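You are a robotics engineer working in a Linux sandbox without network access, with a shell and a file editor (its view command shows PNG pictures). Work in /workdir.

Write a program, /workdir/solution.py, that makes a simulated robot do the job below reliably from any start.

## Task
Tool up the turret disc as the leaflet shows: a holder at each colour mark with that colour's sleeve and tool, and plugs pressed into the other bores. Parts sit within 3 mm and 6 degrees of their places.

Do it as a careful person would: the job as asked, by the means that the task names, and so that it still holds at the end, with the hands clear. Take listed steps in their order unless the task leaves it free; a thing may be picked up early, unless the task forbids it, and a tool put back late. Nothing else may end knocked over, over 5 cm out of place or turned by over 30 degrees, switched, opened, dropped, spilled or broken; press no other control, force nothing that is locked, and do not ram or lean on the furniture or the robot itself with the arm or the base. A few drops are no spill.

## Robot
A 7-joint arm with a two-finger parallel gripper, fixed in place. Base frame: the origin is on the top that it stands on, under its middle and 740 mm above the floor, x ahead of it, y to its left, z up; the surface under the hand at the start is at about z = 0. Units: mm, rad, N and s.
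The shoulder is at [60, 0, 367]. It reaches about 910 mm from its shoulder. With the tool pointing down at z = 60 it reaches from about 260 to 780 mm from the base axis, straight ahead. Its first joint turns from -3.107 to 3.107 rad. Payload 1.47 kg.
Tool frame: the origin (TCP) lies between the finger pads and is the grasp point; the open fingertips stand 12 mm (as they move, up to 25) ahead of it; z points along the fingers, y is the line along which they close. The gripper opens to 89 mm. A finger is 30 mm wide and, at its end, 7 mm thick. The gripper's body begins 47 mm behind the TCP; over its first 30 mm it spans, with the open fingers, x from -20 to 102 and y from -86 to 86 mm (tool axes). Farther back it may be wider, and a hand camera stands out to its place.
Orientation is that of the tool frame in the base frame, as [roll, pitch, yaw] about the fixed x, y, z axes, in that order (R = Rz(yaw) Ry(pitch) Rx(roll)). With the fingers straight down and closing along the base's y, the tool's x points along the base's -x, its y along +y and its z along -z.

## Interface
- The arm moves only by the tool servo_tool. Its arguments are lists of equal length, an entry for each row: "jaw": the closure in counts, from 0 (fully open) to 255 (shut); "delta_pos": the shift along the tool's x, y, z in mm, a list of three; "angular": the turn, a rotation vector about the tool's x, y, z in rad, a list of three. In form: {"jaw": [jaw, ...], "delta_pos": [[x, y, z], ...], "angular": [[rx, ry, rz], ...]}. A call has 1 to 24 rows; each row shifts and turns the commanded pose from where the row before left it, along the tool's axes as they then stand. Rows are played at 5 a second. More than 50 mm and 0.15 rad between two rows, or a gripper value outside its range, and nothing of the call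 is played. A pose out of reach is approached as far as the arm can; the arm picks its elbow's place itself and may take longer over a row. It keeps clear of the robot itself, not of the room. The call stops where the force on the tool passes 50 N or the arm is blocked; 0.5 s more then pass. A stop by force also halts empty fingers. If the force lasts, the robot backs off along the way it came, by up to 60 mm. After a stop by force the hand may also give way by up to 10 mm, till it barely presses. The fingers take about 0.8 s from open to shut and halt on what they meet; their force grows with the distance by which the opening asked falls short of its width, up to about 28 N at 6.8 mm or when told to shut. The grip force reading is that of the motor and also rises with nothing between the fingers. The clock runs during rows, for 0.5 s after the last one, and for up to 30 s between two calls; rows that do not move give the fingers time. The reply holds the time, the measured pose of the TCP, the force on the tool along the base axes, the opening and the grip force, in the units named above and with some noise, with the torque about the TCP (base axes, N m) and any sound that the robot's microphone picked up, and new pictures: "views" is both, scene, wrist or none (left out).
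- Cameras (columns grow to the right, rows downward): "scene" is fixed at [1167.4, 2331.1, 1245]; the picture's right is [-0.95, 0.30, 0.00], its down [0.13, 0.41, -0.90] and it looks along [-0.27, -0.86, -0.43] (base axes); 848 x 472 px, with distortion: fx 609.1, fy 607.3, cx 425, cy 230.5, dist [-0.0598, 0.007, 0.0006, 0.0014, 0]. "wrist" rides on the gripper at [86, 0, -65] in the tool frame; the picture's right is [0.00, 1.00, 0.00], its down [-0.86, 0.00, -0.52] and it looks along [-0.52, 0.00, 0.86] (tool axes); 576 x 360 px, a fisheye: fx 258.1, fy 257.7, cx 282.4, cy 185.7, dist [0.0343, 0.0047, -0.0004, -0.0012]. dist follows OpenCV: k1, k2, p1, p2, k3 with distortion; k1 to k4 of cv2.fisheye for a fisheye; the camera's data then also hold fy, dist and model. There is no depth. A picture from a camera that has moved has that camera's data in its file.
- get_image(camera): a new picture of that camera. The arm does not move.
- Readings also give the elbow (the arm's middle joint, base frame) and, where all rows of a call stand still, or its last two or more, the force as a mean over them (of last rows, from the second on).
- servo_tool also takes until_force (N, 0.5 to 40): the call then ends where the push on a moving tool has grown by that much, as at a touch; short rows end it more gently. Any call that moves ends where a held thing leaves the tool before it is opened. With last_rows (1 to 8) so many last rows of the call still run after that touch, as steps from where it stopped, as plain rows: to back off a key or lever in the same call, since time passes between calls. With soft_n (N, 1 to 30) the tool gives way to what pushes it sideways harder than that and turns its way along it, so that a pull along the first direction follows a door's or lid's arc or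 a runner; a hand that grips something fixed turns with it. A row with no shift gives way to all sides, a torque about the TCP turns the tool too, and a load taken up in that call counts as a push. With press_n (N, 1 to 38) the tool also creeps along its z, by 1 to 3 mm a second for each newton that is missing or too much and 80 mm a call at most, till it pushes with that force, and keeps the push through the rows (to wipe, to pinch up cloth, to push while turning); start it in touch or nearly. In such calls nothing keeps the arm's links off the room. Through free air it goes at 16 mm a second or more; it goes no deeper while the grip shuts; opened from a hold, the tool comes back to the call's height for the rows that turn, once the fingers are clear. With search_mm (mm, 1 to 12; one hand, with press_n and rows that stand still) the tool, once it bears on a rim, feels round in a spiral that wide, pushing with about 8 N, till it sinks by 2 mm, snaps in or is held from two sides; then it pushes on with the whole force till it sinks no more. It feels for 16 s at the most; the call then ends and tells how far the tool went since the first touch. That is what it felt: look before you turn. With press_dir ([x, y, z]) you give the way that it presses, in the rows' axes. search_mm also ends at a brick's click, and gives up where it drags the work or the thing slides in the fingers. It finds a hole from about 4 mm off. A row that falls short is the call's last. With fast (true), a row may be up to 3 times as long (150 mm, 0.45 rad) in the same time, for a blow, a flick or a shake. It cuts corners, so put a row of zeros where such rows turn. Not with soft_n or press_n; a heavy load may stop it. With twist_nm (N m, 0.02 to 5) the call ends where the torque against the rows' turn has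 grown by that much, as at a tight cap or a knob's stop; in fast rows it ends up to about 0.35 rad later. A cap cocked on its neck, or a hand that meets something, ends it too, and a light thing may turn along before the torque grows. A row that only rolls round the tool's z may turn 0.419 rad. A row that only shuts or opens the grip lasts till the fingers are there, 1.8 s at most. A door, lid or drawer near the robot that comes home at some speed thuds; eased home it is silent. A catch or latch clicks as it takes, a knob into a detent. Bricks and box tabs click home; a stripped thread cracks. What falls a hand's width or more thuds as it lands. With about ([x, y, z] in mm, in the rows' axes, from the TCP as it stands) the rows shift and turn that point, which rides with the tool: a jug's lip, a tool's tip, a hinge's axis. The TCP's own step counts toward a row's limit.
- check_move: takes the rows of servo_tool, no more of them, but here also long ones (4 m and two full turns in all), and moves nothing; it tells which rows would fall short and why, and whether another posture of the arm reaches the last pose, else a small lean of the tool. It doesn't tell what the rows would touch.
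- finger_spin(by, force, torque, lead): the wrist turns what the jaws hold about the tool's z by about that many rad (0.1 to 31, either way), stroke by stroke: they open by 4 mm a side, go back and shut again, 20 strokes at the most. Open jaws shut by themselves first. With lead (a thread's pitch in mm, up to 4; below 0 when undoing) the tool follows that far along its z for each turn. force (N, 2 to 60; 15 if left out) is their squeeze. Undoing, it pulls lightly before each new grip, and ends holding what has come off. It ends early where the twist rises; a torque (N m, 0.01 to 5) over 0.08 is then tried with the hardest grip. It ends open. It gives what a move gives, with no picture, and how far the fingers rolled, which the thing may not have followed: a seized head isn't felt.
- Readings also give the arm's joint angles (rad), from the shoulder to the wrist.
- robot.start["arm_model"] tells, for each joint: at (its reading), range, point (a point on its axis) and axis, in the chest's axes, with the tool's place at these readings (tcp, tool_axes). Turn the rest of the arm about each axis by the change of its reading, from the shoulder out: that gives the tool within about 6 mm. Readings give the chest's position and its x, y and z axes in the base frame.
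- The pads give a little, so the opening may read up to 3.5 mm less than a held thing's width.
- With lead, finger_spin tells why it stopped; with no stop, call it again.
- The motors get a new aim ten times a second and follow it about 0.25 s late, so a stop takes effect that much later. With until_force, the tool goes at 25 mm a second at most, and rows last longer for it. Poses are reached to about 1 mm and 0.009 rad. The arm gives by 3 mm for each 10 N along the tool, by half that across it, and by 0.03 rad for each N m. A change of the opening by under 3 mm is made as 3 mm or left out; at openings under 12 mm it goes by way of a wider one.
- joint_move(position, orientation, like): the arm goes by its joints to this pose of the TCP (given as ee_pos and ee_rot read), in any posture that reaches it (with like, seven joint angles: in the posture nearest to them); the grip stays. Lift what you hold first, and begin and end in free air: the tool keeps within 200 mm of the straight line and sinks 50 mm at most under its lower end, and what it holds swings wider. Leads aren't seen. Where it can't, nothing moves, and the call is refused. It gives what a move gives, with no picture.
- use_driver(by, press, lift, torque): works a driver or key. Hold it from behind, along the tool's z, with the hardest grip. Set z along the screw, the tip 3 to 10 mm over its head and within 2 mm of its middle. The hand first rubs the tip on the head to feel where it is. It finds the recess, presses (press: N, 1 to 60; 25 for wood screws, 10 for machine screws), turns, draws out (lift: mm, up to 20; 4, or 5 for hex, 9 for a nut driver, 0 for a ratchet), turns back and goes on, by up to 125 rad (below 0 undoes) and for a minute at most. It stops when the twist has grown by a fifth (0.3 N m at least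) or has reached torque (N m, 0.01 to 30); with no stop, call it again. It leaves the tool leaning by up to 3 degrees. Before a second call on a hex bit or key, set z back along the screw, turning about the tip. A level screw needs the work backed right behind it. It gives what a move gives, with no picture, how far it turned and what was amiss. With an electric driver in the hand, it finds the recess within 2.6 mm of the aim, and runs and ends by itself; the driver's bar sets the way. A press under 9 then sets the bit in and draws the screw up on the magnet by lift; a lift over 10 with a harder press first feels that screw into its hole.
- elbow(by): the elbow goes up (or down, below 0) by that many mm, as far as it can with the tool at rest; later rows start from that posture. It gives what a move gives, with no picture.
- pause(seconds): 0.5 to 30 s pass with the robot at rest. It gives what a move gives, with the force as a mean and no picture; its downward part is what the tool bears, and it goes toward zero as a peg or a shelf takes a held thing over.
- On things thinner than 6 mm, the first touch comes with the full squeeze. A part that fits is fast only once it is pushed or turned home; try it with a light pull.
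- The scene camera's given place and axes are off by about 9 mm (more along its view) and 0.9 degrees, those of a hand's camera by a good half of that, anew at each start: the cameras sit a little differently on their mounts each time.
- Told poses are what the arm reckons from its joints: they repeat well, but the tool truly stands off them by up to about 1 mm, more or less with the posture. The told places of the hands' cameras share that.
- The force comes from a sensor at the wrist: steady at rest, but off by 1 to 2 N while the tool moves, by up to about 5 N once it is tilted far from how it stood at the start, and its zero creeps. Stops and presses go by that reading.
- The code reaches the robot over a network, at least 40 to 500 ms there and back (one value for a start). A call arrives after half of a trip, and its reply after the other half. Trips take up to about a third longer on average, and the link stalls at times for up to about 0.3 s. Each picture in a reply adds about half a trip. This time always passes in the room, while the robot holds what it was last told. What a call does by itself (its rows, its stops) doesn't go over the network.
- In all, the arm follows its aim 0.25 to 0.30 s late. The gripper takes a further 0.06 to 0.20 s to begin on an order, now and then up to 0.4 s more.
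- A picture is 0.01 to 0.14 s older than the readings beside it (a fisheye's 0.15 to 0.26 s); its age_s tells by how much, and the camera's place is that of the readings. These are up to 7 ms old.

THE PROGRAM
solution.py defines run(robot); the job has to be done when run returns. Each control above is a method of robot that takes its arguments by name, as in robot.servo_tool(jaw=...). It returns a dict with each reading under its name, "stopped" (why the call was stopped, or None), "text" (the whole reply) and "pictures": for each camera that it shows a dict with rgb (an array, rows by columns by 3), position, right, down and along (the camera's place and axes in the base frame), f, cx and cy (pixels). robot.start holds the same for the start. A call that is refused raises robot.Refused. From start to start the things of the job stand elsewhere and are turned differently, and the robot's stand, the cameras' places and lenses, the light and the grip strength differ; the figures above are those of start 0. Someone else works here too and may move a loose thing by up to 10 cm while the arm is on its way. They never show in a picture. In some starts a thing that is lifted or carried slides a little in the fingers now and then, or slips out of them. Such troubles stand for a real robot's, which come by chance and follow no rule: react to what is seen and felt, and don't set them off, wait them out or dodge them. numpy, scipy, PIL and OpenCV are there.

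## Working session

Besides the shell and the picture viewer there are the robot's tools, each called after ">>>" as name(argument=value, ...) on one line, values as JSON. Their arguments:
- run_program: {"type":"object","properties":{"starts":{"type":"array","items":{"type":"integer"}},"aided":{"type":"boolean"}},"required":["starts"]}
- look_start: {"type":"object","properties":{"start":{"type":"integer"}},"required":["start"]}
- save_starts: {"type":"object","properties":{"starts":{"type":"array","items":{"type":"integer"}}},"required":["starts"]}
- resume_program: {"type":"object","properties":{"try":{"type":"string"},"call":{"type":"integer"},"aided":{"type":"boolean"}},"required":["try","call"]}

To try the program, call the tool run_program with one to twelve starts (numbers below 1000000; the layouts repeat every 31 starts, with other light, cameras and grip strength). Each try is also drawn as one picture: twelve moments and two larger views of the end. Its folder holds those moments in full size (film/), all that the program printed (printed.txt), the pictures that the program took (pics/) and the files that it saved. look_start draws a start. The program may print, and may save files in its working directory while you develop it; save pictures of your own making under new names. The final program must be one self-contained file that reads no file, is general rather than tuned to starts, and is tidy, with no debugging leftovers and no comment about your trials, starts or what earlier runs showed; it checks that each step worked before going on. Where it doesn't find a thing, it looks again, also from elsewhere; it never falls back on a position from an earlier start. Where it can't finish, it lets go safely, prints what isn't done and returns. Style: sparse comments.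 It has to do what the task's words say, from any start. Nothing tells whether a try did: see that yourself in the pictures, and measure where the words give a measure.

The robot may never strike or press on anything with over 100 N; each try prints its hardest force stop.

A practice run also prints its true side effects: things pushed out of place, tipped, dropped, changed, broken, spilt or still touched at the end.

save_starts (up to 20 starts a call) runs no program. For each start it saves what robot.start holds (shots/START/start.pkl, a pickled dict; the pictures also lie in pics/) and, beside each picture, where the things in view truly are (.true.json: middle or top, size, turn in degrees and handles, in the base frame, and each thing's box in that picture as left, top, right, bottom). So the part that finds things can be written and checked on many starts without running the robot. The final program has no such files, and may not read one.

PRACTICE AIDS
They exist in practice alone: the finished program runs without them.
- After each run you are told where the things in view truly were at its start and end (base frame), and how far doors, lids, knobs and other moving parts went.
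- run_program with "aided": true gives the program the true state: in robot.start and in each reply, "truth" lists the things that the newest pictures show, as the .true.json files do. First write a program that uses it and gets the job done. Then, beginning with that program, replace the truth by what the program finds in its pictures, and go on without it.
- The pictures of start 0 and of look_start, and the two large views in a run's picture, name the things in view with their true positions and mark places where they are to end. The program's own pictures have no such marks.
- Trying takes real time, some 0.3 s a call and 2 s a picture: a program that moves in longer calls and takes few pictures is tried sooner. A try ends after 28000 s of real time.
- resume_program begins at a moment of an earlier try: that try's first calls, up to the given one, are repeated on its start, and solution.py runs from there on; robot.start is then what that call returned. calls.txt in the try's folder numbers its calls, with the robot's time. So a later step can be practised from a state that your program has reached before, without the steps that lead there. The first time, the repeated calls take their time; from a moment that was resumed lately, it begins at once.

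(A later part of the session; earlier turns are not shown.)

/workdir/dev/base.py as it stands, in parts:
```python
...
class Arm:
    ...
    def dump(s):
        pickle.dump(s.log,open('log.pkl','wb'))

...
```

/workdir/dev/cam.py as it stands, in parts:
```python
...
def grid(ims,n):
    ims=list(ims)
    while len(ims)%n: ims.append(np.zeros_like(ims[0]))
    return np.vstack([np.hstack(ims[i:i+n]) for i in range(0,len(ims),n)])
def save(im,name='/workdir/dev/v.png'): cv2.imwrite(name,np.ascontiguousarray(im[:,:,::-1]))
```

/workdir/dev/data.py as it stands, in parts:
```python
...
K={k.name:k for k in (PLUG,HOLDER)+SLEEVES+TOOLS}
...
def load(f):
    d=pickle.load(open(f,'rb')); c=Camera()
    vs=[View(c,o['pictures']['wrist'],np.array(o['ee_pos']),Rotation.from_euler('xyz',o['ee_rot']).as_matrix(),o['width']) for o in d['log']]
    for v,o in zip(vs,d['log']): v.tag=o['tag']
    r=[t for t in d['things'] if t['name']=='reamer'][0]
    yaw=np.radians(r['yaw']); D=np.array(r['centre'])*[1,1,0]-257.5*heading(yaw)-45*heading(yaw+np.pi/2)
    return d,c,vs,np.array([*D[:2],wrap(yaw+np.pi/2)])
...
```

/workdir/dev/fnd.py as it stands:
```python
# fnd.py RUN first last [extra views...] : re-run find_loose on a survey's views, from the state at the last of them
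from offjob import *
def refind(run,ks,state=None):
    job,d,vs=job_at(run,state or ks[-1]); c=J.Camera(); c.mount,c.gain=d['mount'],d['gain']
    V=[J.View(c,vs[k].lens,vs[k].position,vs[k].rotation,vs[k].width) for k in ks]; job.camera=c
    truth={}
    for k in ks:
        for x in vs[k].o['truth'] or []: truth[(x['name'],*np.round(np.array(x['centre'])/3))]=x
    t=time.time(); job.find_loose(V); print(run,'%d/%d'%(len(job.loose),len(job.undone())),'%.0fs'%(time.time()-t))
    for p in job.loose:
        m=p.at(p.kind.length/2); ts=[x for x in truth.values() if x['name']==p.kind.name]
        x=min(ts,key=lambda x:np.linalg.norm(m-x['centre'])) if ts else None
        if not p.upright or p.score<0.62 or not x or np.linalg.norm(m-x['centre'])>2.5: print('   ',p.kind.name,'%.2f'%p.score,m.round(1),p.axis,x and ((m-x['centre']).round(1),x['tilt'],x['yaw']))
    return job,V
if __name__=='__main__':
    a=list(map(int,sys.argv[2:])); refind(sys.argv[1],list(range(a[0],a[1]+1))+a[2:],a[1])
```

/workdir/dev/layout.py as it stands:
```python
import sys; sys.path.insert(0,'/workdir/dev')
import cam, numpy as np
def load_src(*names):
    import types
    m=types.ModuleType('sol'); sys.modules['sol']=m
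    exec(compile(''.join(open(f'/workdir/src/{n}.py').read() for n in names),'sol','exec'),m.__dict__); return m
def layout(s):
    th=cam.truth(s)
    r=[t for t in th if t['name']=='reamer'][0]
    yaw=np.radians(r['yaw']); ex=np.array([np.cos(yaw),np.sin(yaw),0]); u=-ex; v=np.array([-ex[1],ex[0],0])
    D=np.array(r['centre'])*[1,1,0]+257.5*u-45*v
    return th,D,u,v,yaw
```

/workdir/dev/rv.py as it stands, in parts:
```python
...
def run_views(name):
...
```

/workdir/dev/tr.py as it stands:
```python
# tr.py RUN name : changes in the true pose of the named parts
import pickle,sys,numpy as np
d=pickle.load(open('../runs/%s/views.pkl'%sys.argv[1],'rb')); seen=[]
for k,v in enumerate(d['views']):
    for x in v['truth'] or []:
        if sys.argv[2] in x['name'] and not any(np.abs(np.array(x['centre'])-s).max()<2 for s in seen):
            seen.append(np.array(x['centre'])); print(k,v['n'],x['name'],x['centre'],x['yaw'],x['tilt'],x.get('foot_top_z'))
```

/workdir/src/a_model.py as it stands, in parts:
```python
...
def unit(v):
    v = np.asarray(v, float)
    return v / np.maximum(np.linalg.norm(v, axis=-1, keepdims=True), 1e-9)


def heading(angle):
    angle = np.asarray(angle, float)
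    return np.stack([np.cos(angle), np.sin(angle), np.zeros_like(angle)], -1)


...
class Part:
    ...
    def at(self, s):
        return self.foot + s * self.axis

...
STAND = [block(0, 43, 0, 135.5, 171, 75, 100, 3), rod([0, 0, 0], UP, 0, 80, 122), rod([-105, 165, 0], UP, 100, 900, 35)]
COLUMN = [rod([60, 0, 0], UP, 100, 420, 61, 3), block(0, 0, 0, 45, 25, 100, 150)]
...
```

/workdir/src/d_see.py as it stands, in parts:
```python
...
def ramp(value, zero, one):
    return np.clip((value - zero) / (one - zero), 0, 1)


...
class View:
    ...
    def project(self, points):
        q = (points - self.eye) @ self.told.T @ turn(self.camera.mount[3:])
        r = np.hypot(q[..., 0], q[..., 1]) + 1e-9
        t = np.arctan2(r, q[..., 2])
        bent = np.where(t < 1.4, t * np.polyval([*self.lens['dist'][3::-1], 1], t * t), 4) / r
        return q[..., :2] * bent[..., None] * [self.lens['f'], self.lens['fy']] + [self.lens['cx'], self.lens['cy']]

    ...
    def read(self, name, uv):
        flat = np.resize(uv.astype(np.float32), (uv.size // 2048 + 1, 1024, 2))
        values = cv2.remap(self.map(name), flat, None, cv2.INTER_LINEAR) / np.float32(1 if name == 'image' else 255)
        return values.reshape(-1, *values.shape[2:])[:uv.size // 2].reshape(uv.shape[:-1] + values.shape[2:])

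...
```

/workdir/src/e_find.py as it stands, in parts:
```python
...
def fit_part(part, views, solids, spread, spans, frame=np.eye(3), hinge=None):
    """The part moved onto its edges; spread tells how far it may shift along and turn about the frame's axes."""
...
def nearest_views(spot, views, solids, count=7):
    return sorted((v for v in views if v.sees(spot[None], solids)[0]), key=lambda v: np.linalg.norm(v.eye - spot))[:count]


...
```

View /workdir/dev/v.png

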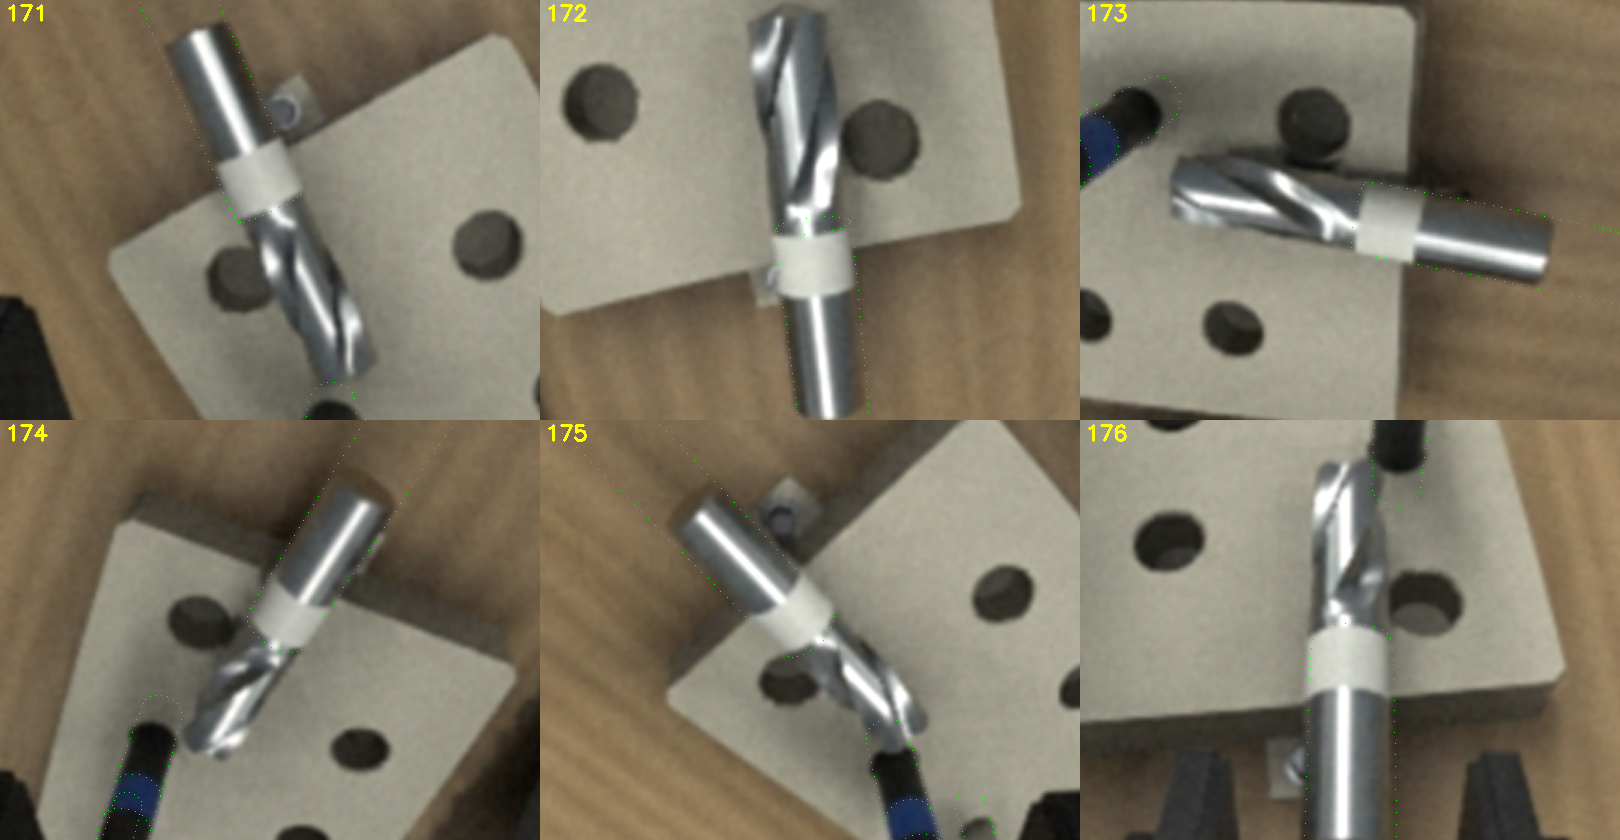

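```bash
cd /workdir/dev; python3 - <<'E'
import glob,re,numpy as np,pickle
S={};R={};H={};L={}
for f in sorted(glob.glob('../runs/01[89]_*/log.txt')+glob.glob('../runs/020_*/log.txt')):
    up=True;kind=None
    for l in open(f):
        m=re.search(r'pick (?:SHANK)? (.*?) f\[.*a\[(.*?)\] s([\d.]+)',l)
        if m:
            kind=m[1]; up=float(m[2].split()[2])>0.96; S.setdefault((kind,up),[]).append(float(m[3]))
        m=re.search(r'refit v\d+ (.*?) \[.*\] ang [\d.]+ ([-\d.]+)',l)
        if m: R.setdefault((m[1],up),[]).append(float(m[2]))
        m=re.search(r'held v\d+ .* ([-\d.]+) w ([\d.]+)',l)
        if m: H.setdefault((kind,up),[]).append(float(m[1]))
        m=re.search(r'seen proud (\S+) v\d+ (\S+)',l)
        if m: L.setdefault((kind,),[]).append(0 if m[2]=='None' else float(m[2]))
for n,D in (('survey',S),('refit',R),('held',H),('lodged',L)):
    print(n)
    for k in sorted(D): print('  ',k,len(D[k]),np.percentile(D[k],[0,3,10,50,90]).round(2))
d=pickle.load(open('../runs/020_start158/views.pkl','rb'))
for x in d['views'][8]['truth']: print(x) if 'rack' in x['name'] or 'core' in x['name'] else None
E
cat data.py | head -40; cat t9.py fndall.py
```

```text
survey
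   ('blanking plug', False) 1 [0.86 0.86 0.86 0.86 0.86]
   ('blanking plug', True) 41 [0.64 0.72 0.95 1.01 1.05]
   ('blue sleeve', False) 4 [0.87 0.87 0.88 0.9  0.92]
   ('blue sleeve', True) 8 [0.88 0.88 0.88 0.93 0.96]
   ('core drill', False) 27 [0.43 0.43 0.44 0.49 0.52]
   ('core drill', True) 14 [0.33 0.36 0.41 0.62 0.77]
   ('green sleeve', True) 7 [0.93 0.94 0.95 0.98 1.  ]
   ('reamer', False) 1 [0.82 0.82 0.82 0.82 0.82]
   ('reamer', True) 7 [0.91 0.91 0.92 0.96 0.98]
   ('red sleeve', False) 2 [0.89 0.89 0.89 0.9  0.9 ]
   ('red sleeve', True) 6 [0.95 0.95 0.96 0.98 1.  ]
   ('spot drill', True) 7 [0.84 0.85 0.86 0.88 0.91]
   ('tool holder', False) 11 [0.65 0.67 0.72 0.77 0.86]
   ('tool holder', True) 30 [0.   0.63 0.73 0.86 0.93]
   ('twist drill', False) 1 [0.8 0.8 0.8 0.8 0.8]
   ('twist drill', True) 7 [0.73 0.74 0.75 0.78 0.85]
refit
   ('blanking plug', False) 2 [0.8  0.8  0.81 0.86 0.9 ]
   ('blanking plug', True) 223 [0.   0.57 0.87 1.   1.04]
   ('blue sleeve', False) 8 [0.81 0.81 0.82 0.86 0.92]
   ('blue sleeve', True) 49 [0.68 0.72 0.73 0.81 0.91]
   ('core drill', False) 52 [0.   0.05 0.31 0.51 0.56]
   ('core drill', True) 57 [0.   0.   0.32 0.42 0.65]
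   ('green sleeve', True) 50 [0.61 0.65 0.69 0.82 0.91]
   ('reamer', False) 2 [0.73 0.73 0.74 0.79 0.84]
   ('reamer', True) 46 [0.71 0.77 0.8  0.84 0.9 ]
   ('red sleeve', False) 3 [0.8  0.81 0.82 0.89 1.  ]
   ('red sleeve', True) 47 [0.64 0.7  0.74 0.86 0.96]
   ('spot drill', True) 46 [0.36 0.59 0.73 0.79 0.89]
   ('tool holder', False) 22 [0.   0.   0.06 0.71 0.86]
   ('tool holder', True) 215 [0.   0.48 0.56 0.65 0.75]
   ('twist drill', False) 2 [0.73 0.73 0.74 0.77 0.81]
   ('twist drill', True) 46 [0.61 0.63 0.64 0.7  0.77]
held
from layout import *
import glob,pickle,cv2,time,os
S=load_src('a_model','b_plan','c_arm','d_see',*(['e_find'] if os.path.exists('/workdir/src/e_find.py') else [])); globals().update({k:v for k,v in vars(S).items() if not k.startswith('__')})
K={k.name:k for k in (PLUG,HOLDER)+SLEEVES+TOOLS}
np.set_printoptions(suppress=True,linewidth=220,precision=2)
FILES=sorted(glob.glob('/workdir/runs/01[01]_*/survey.pkl'))
def load(f):
    d=pickle.load(open(f,'rb')); c=Camera()
    vs=[View(c,o['pictures']['wrist'],np.array(o['ee_pos']),Rotation.from_euler('xyz',o['ee_rot']).as_matrix(),o['width']) for o in d['log']]
    for v,o in zip(vs,d['log']): v.tag=o['tag']
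    r=[t for t in d['things'] if t['name']=='reamer'][0]
    yaw=np.radians(r['yaw']); D=np.array(r['centre'])*[1,1,0]-257.5*heading(yaw)-45*heading(yaw+np.pi/2)
    return d,c,vs,np.array([*D[:2],wrap(yaw+np.pi/2)])
def draw(v,pts,col=(0,255,0),im=None,z=2):
    if im is None: im=cv2.resize(np.clip(v.map('image')*120,0,255).astype(np.uint8),None,fx=z,fy=z,interpolation=cv2.INTER_CUBIC)
    for u in v.project(pts):
        x,y=np.round((u+.5)*z-.5).astype(int)
        if 0<=x<im.shape[1] and 0<=y<im.shape[0]: im[y,x]=col
    return im
def true_leaflet(d):
    t=[t for t in d['things'] if t['name']=='leaflet'][0]; ly=np.radians(t['yaw'])+np.pi/2
    return np.array([*(np.array(t['centre'])-96*heading(ly))[:2],wrap(ly)])
def calibrated(f):
    d,c,vs,D=load(f); c.balance(vs[:3])
    d1=calibrate(c,[v for v in vs if v.tag!='close']); m1=c.mount.copy()
    disc=calibrate(c,vs)
    return d,c,vs,D,disc,(m1,d1.pose)
def fixed(f):
    d,c,vs,D=load(f); m,g,pose,marks,bench,lf,R=pickle.load(open(f.replace('survey','fix'),'rb'))
    c.mount,c.gain=m,g; disc=Disc(pose,marks)
    sol=disc_solids(*disc.pose)+STAND+COLUMN+leaflet_solids(*lf)+rack_solids(*R[0],TOOL_RACK)+rack_solids(*R[1],HOLDER_RACK)
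    return d,c,vs,D,disc,bench,lf,R,sol
def report(parts,things):
    out=[]
    for p in parts:
        ts=[t for t in things if t['name']==p.kind.name]
        mid=p.at(p.kind.length/2)
        if not ts: out.append('%s ? %.2f'%(p.kind.name,p.score)); continue
        t=min(ts,key=lambda t:np.linalg.norm(mid-t['centre']))
        out.append('%s %.2f %s t%.0f/%d'%(p.kind.name[:6],p.score,(mid-t['centre']).round(1),np.degrees(np.arccos(p.axis[2])),t['tilt']))
# t9.py RUN [k...]: re-run the part finder on the surveys of a run
from rv import *
def surveys(vs):
    out=[[]]
    for v in vs:
        if v.width>85 and v.held is None: out[-1].append(v)
        elif out[-1]: out.append([])
    return [g for g in out if len(g)>7]
if __name__=='__main__':
  for name in sys.argv[1:]:
    name,_,which=name.partition(':')
    d,vs=run_views(name); disc=Disc(*d['disc'])
    for n,g in enumerate(surveys(vs)):
        if which and str(n) not in which.split(','): continue
        t0=time.time(); g=g[:24]; seated=g[-1].seated
        things={}
        for v in g:
            for t in v.o['truth'] or []: things[(t['name'],*np.round(t['centre'],-1))]=t
        wanted=[PLUG]*4+[HOLDER]*4+list(SLEEVES+TOOLS)
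        for k,b in seated: wanted.remove(k)
        sol=d['fix']+STAND+COLUMN+solids_of(seated.values())
        ps=find_racked_tools([k for k in TOOLS if k in wanted],d['rack'],g,sol)
        for kind in (HOLDER,PLUG)+SLEEVES+TOOLS:
            m=wanted.count(kind)-sum(p.kind==kind for p in ps)
            if m: ps+=find_parts(kind,m,g,sol+solids_of(ps),d['bench'])
        rep=report(ps,list(things.values())).split(' | ')
        def bad(r):
            try: return float(r.split('[')[0].split()[-1])<0.6 or np.abs(np.array(r.split('[')[1].split(']')[0].split(),float)).max()>2
            except Exception: return True
        print(name,n,'v%d'%g[0].number,len(g),'%d/%d'%(len(ps),len(wanted)),[r for r in rep if bad(r)],'%.0fs'%(time.time()-t0),flush=True)
        for v in g: v.maps.clear()
from fnd import *
for run in sys.argv[1:]:
    d=pickle.load(open('/workdir/runs/%s/views.pkl'%run,'rb')); n=[k for k,v in enumerate(d['views']) if v['loose']][0]
    refind(run,list(range(n))); sys.stdout.flush()Traceback (most recent call last):
  File "<stdin>", line 17, in <module>
TypeError: '<' not supported between instances of 'str' and 'NoneType'
```

```bash
cd /workdir/dev; python3 - <<'E'
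import glob,re,numpy as np,pickle,json
d=pickle.load(open('../runs/020_start158/views.pkl','rb'))
for x in d['views'][8]['truth']+d['views'][171]['truth']: print({k:v for k,v in x.items() if k!='box'}) if 'rack' in x['name'] or 'core' in x['name'] or 'disc' in x['name'] else None
print(set(x['name'] for v in d['views'] for x in v['truth'] or []))
E
for r in 158 166 181 182 183 184 185; do echo == $r; python3 tr.py 020_start$r "" | awk '{ if ($(NF-2)>20) print }' | cut -c1-100; done
```

```text
{'name': 'core drill', 'centre': [-17.0, -263.0, 61.0], 'size': [20.0, 20.0, 110.0], 'yaw': 180.0, 'tilt': 0, 'foot_top_z': [6.0, 116.0]}
{'name': 'core drill', 'centre': [-32.0, -241.0, 34.0], 'size': [20.0, 20.0, 110.0], 'yaw': 84.0, 'tilt': 90, 'foot_top_z': [20.0, 48.0]}
{'leaflet', 'reamer', 'green sleeve', 'tool holder', 'blue sleeve', 'spot drill', 'core drill', 'red sleeve', 'blanking plug', 'twist drill'}
== 158
0 2 red sleeve [201.0, -192.0, 12.0] 73.0 84 [-8.0, 32.0]
28 102 blanking plug [668.0, -91.0, 72.0] -134.0 90 [52.0, 91.0]
88 369 blue sleeve [85.0, -182.0, 116.0] -77.0 92 [100.0, 132.0]
89 371 blue sleeve [85.0, -181.0, 118.0] -69.0 91 [103.0, 134.0]
90 384 blue sleeve [92.0, -179.0, 44.0] -6.0 45 [19.0, 69.0]
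127 528 red sleeve [59.0, -452.0, 73.0] 0.0 90 [55.0, 91.0]
155 629 core drill [-53.0, -204.0, 73.0] 84.0 90 [58.0, 87.0]
156 637 core drill [-32.0, -241.0, 34.0] 84.0 90 [20.0, 48.0]
== 166
51 238 tool holder [688.0, 248.0, 106.0] 143.0 90 [77.0, 135.0]
52 240 tool holder [688.0, 248.0, 109.0] 143.0 91 [79.0, 139.0]
53 249 tool holder [691.0, 244.0, 46.0] 144.0 90 [20.0, 71.0]
85 367 blue sleeve [87.0, -217.0, 68.0] 109.0 91 [50.0, 86.0]
86 375 blue sleeve [106.0, -206.0, 12.0] 91.0 84 [-8.0, 32.0]
128 539 twist drill [194.0, -190.0, 93.0] 165.0 90 [82.0, 105.0]
129 547 twist drill [192.0, -190.0, 32.0] 165.0 90 [21.0, 43.0]
161 657 spot drill [335.0, -67.0, 85.0] 25.0 89 [79.0, 92.0]
164 673 spot drill [361.0, -57.0, 5.0] -142.0 90 [-2.0, 12.0]
== 181
38 172 tool holder [572.0, -424.0, 90.0] 150.0 90 [60.0, 119.0]
39 174 tool holder [571.0, -425.0, 93.0] 150.0 91 [63.0, 122.0]
40 184 tool holder [577.0, -429.0, 22.0] 149.0 90 [-4.0, 47.0]
67 267 tool holder [235.0, -262.0, 148.0] -70.0 91 [125.0, 171.0]
68 276 tool holder [210.0, -349.0, 22.0] -133.0 90 [-4.0, 47.0]
162 594 core drill [-45.0, -277.0, 94.0] -59.0 84 [75.0, 114.0]
163 596 core drill [-43.0, -277.0, 102.0] -60.0 85 [83.0, 121.0]
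164 605 core drill [-99.0, -257.0, -730.0] 62.0 90 [-744.0, -716.0]
== 182
76 341 core drill [15.0, -271.0, 91.0] 34.0 90 [77.0, 105.0]
77 349 core drill [31.0, -284.0, 34.0] 34.0 90 [21.0, 47.0]
== 183
31 139 blanking plug [253.0, 540.0, 99.0] 125.0 90 [85.0, 114.0]
32 149 blanking plug [253.0, 540.0, 38.0] 125.0 90 [23.0, 54.0]
72 310 tool holder [217.0, 359.0, 146.0] -44.0 90 [119.0, 173.0]
73 319 tool holder [-50.0, 762.0, 22.0] -55.0 90 [-5.0, 49.0]
111 470 core drill [336.0, -133.0, 95.0] 144.0 90 [81.0, 109.0]
112 478 core drill [335.0, -131.0, 34.0] 145.0 89 [19.0, 49.0]
== 184
39 171 tool holder [439.0, -279.0, 99.0] 158.0 90 [72.0, 126.0]
40 173 tool holder [419.0, -280.0, 101.0] 159.0 99 [69.0, 133.0]
41 182 tool holder [401.0, -287.0, 22.0] -20.0 90 [-1.0, 45.0]
62 248 tool holder [599.0, -490.0, 36.0] -26.0 180 [0.0, 72.0]
99 371 tool holder [510.0, 0.0, 80.0] 95.0 89 [52.0, 107.0]
100 383 tool holder [510.0, 2.0, 22.0] 89.0 90 [-4.0, 47.0]
131 489 tool holder [393.0, -203.0, 22.0] 1.0 90 [-4.0, 47.0]
158 577 blue sleeve [-157.0, -301.0, 93.0] -38.0 90 [76.0, 110.0]
159 586 blue sleeve [-170.0, -293.0, 12.0] -170.0 84 [-8.0, 32.0]
191 696 blue sleeve [510.0, 0.0, 73.0] 87.0 89 [56.0, 89.0]
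192 707 blue sleeve [511.0, 1.0, 12.0] 74.0 84 [-8.0, 32.0]
219 802 core drill [273.0, -298.0, 114.0] -130.0 90 [100.0, 128.0]
220 806 core drill [272.0, -296.0, 114.0] -135.0 98 [93.0, 136.0]
221 817 core drill [254.0, -256.0, 79.0] -131.0 90 [65.0, 93.0]
== 185
61 242 tool holder [569.0, -289.0, 107.0] 13.0 91 [77.0, 136.0]
62 253 tool holder [565.0, -290.0, 46.0] 14.0 90 [20.0, 71.0]
180 639 core drill [-188.0, -396.0, 63.0] 102.0 90 [50.0, 77.0]
181 647 core drill [-178.0, -381.0, 10.0] 102.0 90 [-4.0, 24.0]
213 768 reamer [-84.0, -250.0, 91.0] 118.0 90 [84.0, 98.0]
214 776 reamer [-85.0, -250.0, 30.0] 118.0 90 [23.0, 37.0]
```

```bash
cd /workdir/dev; python3 - <<'E'
from rv import *
d,vs=run_views('020_start158')
a=np.array([0.9945,-0.105,0]); c=np.array([-32,-241,34.])
p=Part(K['core drill'],c-55*a,a)
p=fit_part(p,vs[171:177],(),[2,2,2,0,0,.05],(4,3,2)); print(p.at(55),p.axis,p.score)
ims=[]
for k in (171,172,173,174,175,176):
    v=vs[k]
    # unwrap: plane through the axis facing the eye
    t=unit(np.cross(p.axis,v.eye-p.at(55)))
    s=np.arange(-15,125,1/6); u=np.arange(-20,20,1/6)
    P=p.foot+s[None,:,None]*p.axis+u[:,None,None]*t
    im=np.clip(v.read('image',v.project(P))*120,0,255).astype(np.uint8).copy()
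    for x in range(0,120,10): cv2.line(im,((x+15)*6,0),((x+15)*6,25),(0,255,0),1); cv2.putText(im,str(x),((x+15)*6,38),0,.4,(0,255,0),1)
    for y in (-10,10): cv2.line(im,(0,(y+20)*6),(60,(y+20)*6),(0,255,0),1);cv2.line(im,(790,(y+20)*6),(840,(y+20)*6),(0,255,0),1)
    ims.append(im)
cam.save(cam.grid(ims,2))
E
```

```text
[ -32.14 -240.38   33.47] [ 0.99 -0.11  0.  ] 0.642580348863151
```

View /workdir/dev/v.png

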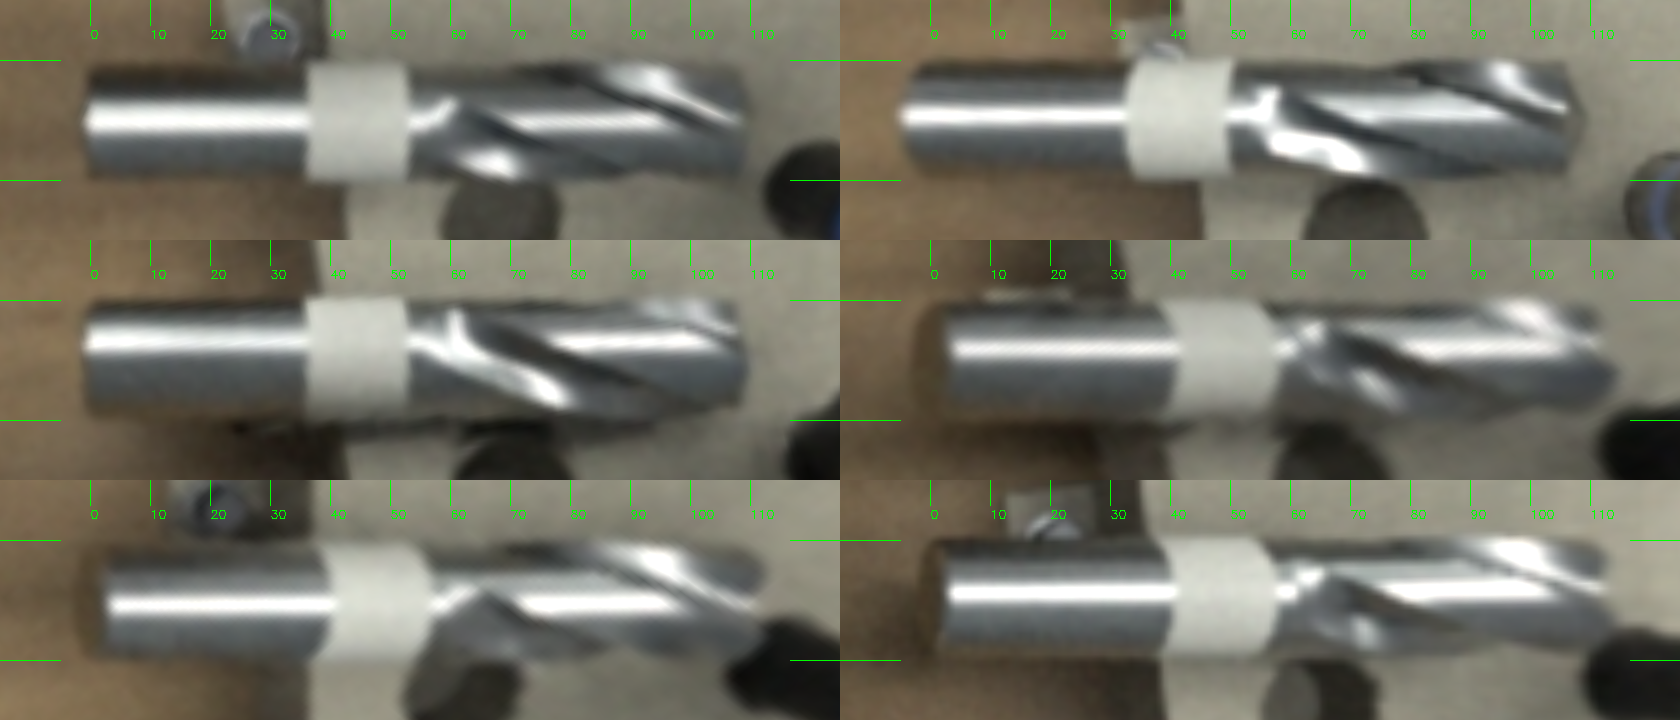

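```bash
cd /workdir/dev; cat > tint.py <<'E'
from rv import *
def axis_of(x): 
    return heading(np.radians(x['yaw']-90))
ims=[]
for run,k0 in (('020_start158',156),('020_start182',77),('020_start183',112),('020_start184',221),('020_start185',181)):
    d,vs=run_views(run)
    x=[t for t in vs[k0].o['truth'] if t['name']=='core drill'][0]; c=np.array(x['centre']); a=axis_of(x)
    near=nearest_views(c,vs[k0:k0+20],d['fix']+STAND+COLUMN,3)
    for v in near:
        t=unit(np.cross(a,v.eye-c)); s=np.arange(-80,80,.5); u=np.arange(-40,40,.5)
        P=c+s[None,:,None]*a+u[:,None,None]*t
        im=v.read('image',v.project(P)); L=np.log(im+.03); warm=L[...,0]-L[...,2]; light=L.mean(2); gb=L[...,1]-L[...,2]
        g=lambda m,lo,hi: np.repeat((ramp(m,lo,hi)*255).astype(np.uint8)[...,None],3,2)
        ims+= [np.clip(im*120,0,255).astype(np.uint8),g(warm,-.1,.4),g(gb,-.1,.3),g(light,-1.5,.7)]
        body=(np.abs(u)[:,None]<6)&(np.abs(s)[None]<50); out=(np.abs(u)[:,None]>20)&(np.abs(s)[None]<30)
        print(run,v.number,'dist %.0f'%np.linalg.norm(v.eye-c),'gb body',np.percentile(gb[body],[10,50,90]),'out',np.percentile(gb[out],[10,50,90]),'warm',np.percentile(warm[body],[10,50,90]),np.percentile(warm[out],[10,50,90]))
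cam.save(cam.grid([i for n,i in enumerate(ims) if (n//4)%3!=1],4))
E
python3 tint.py
```

```text
020_start158 172 dist 203 gb body [-0.01  0.01  0.05] out [0.11 0.12 0.24] warm [-0.07 -0.02  0.04] [0.13 0.14 0.39]
020_start158 173 dist 218 gb body [-0.01  0.01  0.06] out [0.11 0.12 0.25] warm [-0.06 -0.01  0.05] [0.12 0.13 0.4 ]
020_start158 171 dist 219 gb body [-0.01  0.01  0.05] out [0.1  0.12 0.24] warm [-0.07 -0.01  0.04] [0.12 0.13 0.38]
020_start182 95 dist 277 gb body [-0.02  0.05  0.18] out [0.03 0.21 0.29] warm [-0.05  0.04  0.24] [0.03 0.3  0.45]
020_start182 94 dist 334 gb body [-0.02  0.04  0.15] out [0.11 0.12 0.28] warm [-0.05  0.03  0.21] [0.12 0.14 0.44]
020_start182 89 dist 435 gb body [-0.02  0.04  0.15] out [0.   0.11 0.27] warm [-0.05  0.04  0.24] [0.   0.13 0.43]
020_start183 126 dist 213 gb body [-0.01 -0.    0.04] out [0.1  0.19 0.28] warm [-0.06 -0.03  0.02] [0.11 0.22 0.44]
020_start183 130 dist 216 gb body [-0.02 -0.    0.04] out [0.11 0.13 0.31] warm [-0.06 -0.03  0.03] [0.12 0.16 0.48]
020_start183 127 dist 217 gb body [-0.02 -0.    0.04] out [0.1  0.22 0.28] warm [-0.07 -0.03  0.03] [0.11 0.29 0.44]
020_start184 235 dist 187 gb body [-0.02  0.    0.04] out [-0.03 -0.01  0.03] warm [-0.07 -0.02  0.03] [-0.12 -0.07  0.  ]
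020_start184 234 dist 190 gb body [-0.02  0.    0.05] out [-0.06 -0.02  0.01] warm [-0.07 -0.03  0.03] [-0.27 -0.07 -0.04]
020_start184 232 dist 194 gb body [-0.01  0.    0.05] out [-0.03 -0.02  0.01] warm [-0.05 -0.03  0.03] [-0.08 -0.07 -0.02]
020_start185 196 dist 225 gb body [-0.02  0.    0.06] out [0.26 0.29 0.31] warm [-0.08 -0.02  0.04] [0.42 0.45 0.49]
020_start185 197 dist 225 gb body [-0.03  0.    0.04] out [0.24 0.27 0.29] warm [-0.1  -0.03  0.02] [0.39 0.42 0.46]
020_start185 200 dist 231 gb body [-0.02  0.01  0.09] out [0.25 0.29 0.32] warm [-0.06 -0.02  0.09] [0.4  0.45 0.49]
```

View /workdir/dev/v.png

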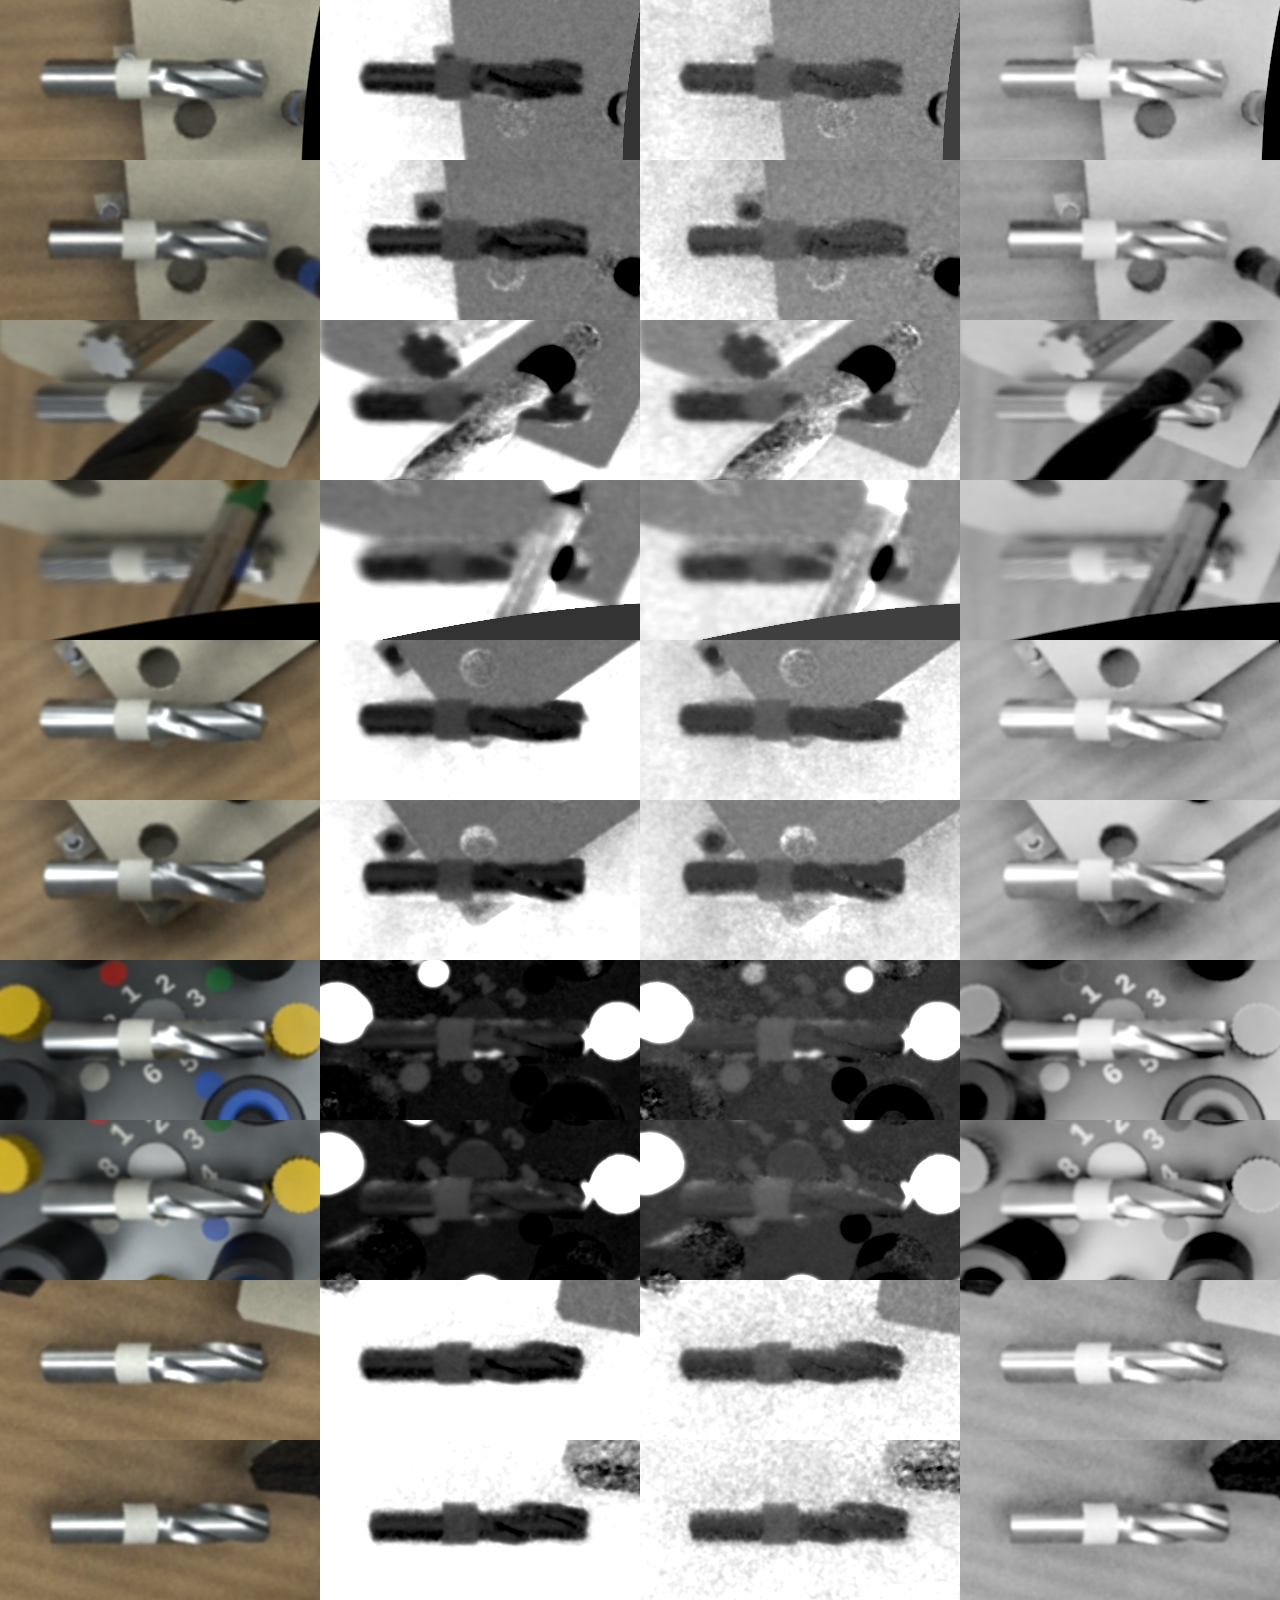

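```bash
cd /workdir/dev; cp -r ../src src_020; cat > cases.py <<'E'
# list survey groups with non-upright truth
from rv import *
from t9 import surveys
out=[]
for f in sorted(glob.glob('/workdir/runs/01[4-9]_*/views.pkl')+glob.glob('/workdir/runs/02*_*/views.pkl')):
    run=f.split('/')[-2]
    try: d=pickle.load(open(f,'rb'))
    except Exception as e: print(run,e); continue
    groups=[[]]
    for k,v in enumerate(d['views']):
        if v['width']>85 and v['held'] is None: groups[-1].append(k)
        elif groups[-1]: groups.append([])
    seen=set()
    for g in groups:
        if len(g)<12: continue
        T={}
        for k in g:
            for x in d['views'][k]['truth'] or []:
                if x['name']!='leaflet' and x['tilt']>15 and x['centre'][2]>-50: T[(x['name'],*np.round(np.array(x['centre'])/8))]=x
        new=[x for k,x in T.items() if k not in seen]; seen|=set(T)
        if new: print(run,g[0],g[-1],[(x['name'],x['centre'],x['tilt']) for x in new]); out.append((run,g[0],g[-1]))
pickle.dump(out,open('cases.pkl','wb'))
E
python3 cases.py | cut -c1-170
```

```text
014_start15 0 16 [('red sleeve', [104.0, -299.0, 12.0], 84)]
014_start3 0 15 [('red sleeve', [201.0, -192.0, 12.0], 84)]
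014_start5 58 72 [('tool holder', [570.0, -144.0, 36.0], 180)]
014_start5 76 90 [('tool holder', [57.0, -449.0, 22.0], 90)]
014_start52 0 11 [('red sleeve', [318.0, 115.0, 12.0], 84)]
014_start54 0 15 [('red sleeve', [6.0, -304.0, 16.0], 67)]
015_start46 0 16 [('red sleeve', [104.0, -299.0, 12.0], 84)]
015_start62 0 13 [('red sleeve', [360.0, -71.0, 12.0], 84)]
015_start78 0 14 [('red sleeve', [117.0, -316.0, 12.0], 84)]
015_start83 0 16 [('red sleeve', [318.0, 115.0, 12.0], 84)]
015_start85 0 17 [('red sleeve', [6.0, -304.0, 16.0], 67)]
015_start85 91 105 [('red sleeve', [330.0, -362.0, 12.0], 84)]
015_start85 137 216 [('reamer', [55.0, -256.0, 6.0], 90)]
018_start109 0 16 [('red sleeve', [117.0, -316.0, 12.0], 84)]
018_start109 69 84 [('red sleeve', [135.0, -394.0, 12.0], 84)]
018_start114 0 13 [('red sleeve', [318.0, 115.0, 12.0], 84)]
018_start114 79 106 [('red sleeve', [363.0, 131.0, 12.0], 84), ('red sleeve', [383.0, 141.0, 12.0], 84)]
018_start114 110 122 [('red sleeve', [425.0, -271.0, 12.0], 84)]
018_start37 52 66 [('tool holder', [720.0, -463.0, 22.0], 90)]
018_start38 46 58 [('tool holder', [413.0, 642.0, 36.0], 180)]
018_start38 67 79 [('tool holder', [424.0, -264.0, 22.0], 90)]
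018_start77 0 16 [('red sleeve', [104.0, -299.0, 12.0], 84)]
018_start77 67 82 [('red sleeve', [103.0, -323.0, 12.0], 84)]
018_start77 86 100 [('red sleeve', [513.0, 1.0, 12.0], 84)]
018_start93 0 15 [('red sleeve', [360.0, -71.0, 12.0], 84)]
018_start93 66 81 [('red sleeve', [416.0, -119.0, 12.0], 84)]
019_start136 68 236 [('green sleeve', [93.0, -201.0, 36.0], 84)]
019_start137 42 56 [('tool holder', [568.0, -476.0, 22.0], 90)]
019_start137 116 193 [('tool holder', [563.0, -491.0, 22.0], 90)]
020_start158 0 20 [('red sleeve', [201.0, -192.0, 12.0], 84)]
020_start158 90 114 [('blue sleeve', [92.0, -179.0, 44.0], 45)]
020_start158 128 147 [('red sleeve', [60.0, -451.0, 12.0], 84)]
020_start158 156 175 [('core drill', [-32.0, -241.0, 34.0], 90)]
020_start166 53 72 [('tool holder', [691.0, 244.0, 46.0], 90)]
020_start166 86 105 [('blue sleeve', [106.0, -206.0, 12.0], 84)]
020_start166 129 148 [('twist drill', [192.0, -190.0, 32.0], 90)]
020_start166 163 182 [('spot drill', [361.0, -57.0, 5.0], 90)]
020_start171 0 21 [('red sleeve', [117.0, -316.0, 12.0], 84)]
020_start171 41 60 [('blanking plug', [402.0, -122.0, 14.0], 90)]
020_start171 67 91 [('blanking plug', [306.0, -325.0, 76.0], 92)]
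020_start178 0 19 [('red sleeve', [6.0, -304.0, 16.0], 67)]
020_start178 22 40 [('blanking plug', [240.0, -500.0, 14.0], 90)]
020_start178 43 66 [('blanking plug', [383.0, -274.0, 12.0], 180)]
020_start178 79 102 [('blanking plug', [184.0, -502.0, 16.0], 102)]
020_start178 111 139 [('blanking plug', [167.0, -396.0, 76.0], 93)]
020_start181 40 59 [('tool holder', [577.0, -429.0, 22.0], 90)]
020_start181 68 92 [('tool holder', [210.0, -349.0, 22.0], 90)]
020_start182 77 101 [('core drill', [31.0, -284.0, 34.0], 90)]
020_start183 32 49 [('blanking plug', [253.0, 540.0, 38.0], 90)]
020_start183 73 88 [('tool holder', [-50.0, 762.0, 22.0], 90)]
020_start183 112 134 [('core drill', [335.0, -131.0, 34.0], 89)]
020_start184 41 86 [('tool holder', [401.0, -287.0, 22.0], 90), ('tool holder', [599.0, -490.0, 36.0], 180)]
020_start184 100 124 [('tool holder', [510.0, 2.0, 22.0], 90)]
020_start184 130 150 [('tool holder', [393.0, -203.0, 22.0], 90)]
020_start184 159 178 [('blue sleeve', [-170.0, -293.0, 12.0], 84)]
020_start184 192 211 [('blue sleeve', [511.0, 1.0, 12.0], 84)]
020_start184 221 241 [('core drill', [254.0, -256.0, 79.0], 90)]
020_start185 62 81 [('tool holder', [565.0, -290.0, 46.0], 90)]
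020_start185 181 200 [('core drill', [-178.0, -381.0, 10.0], 90)]
020_start185 214 233 [('reamer', [-85.0, -250.0, 30.0], 90)]
```

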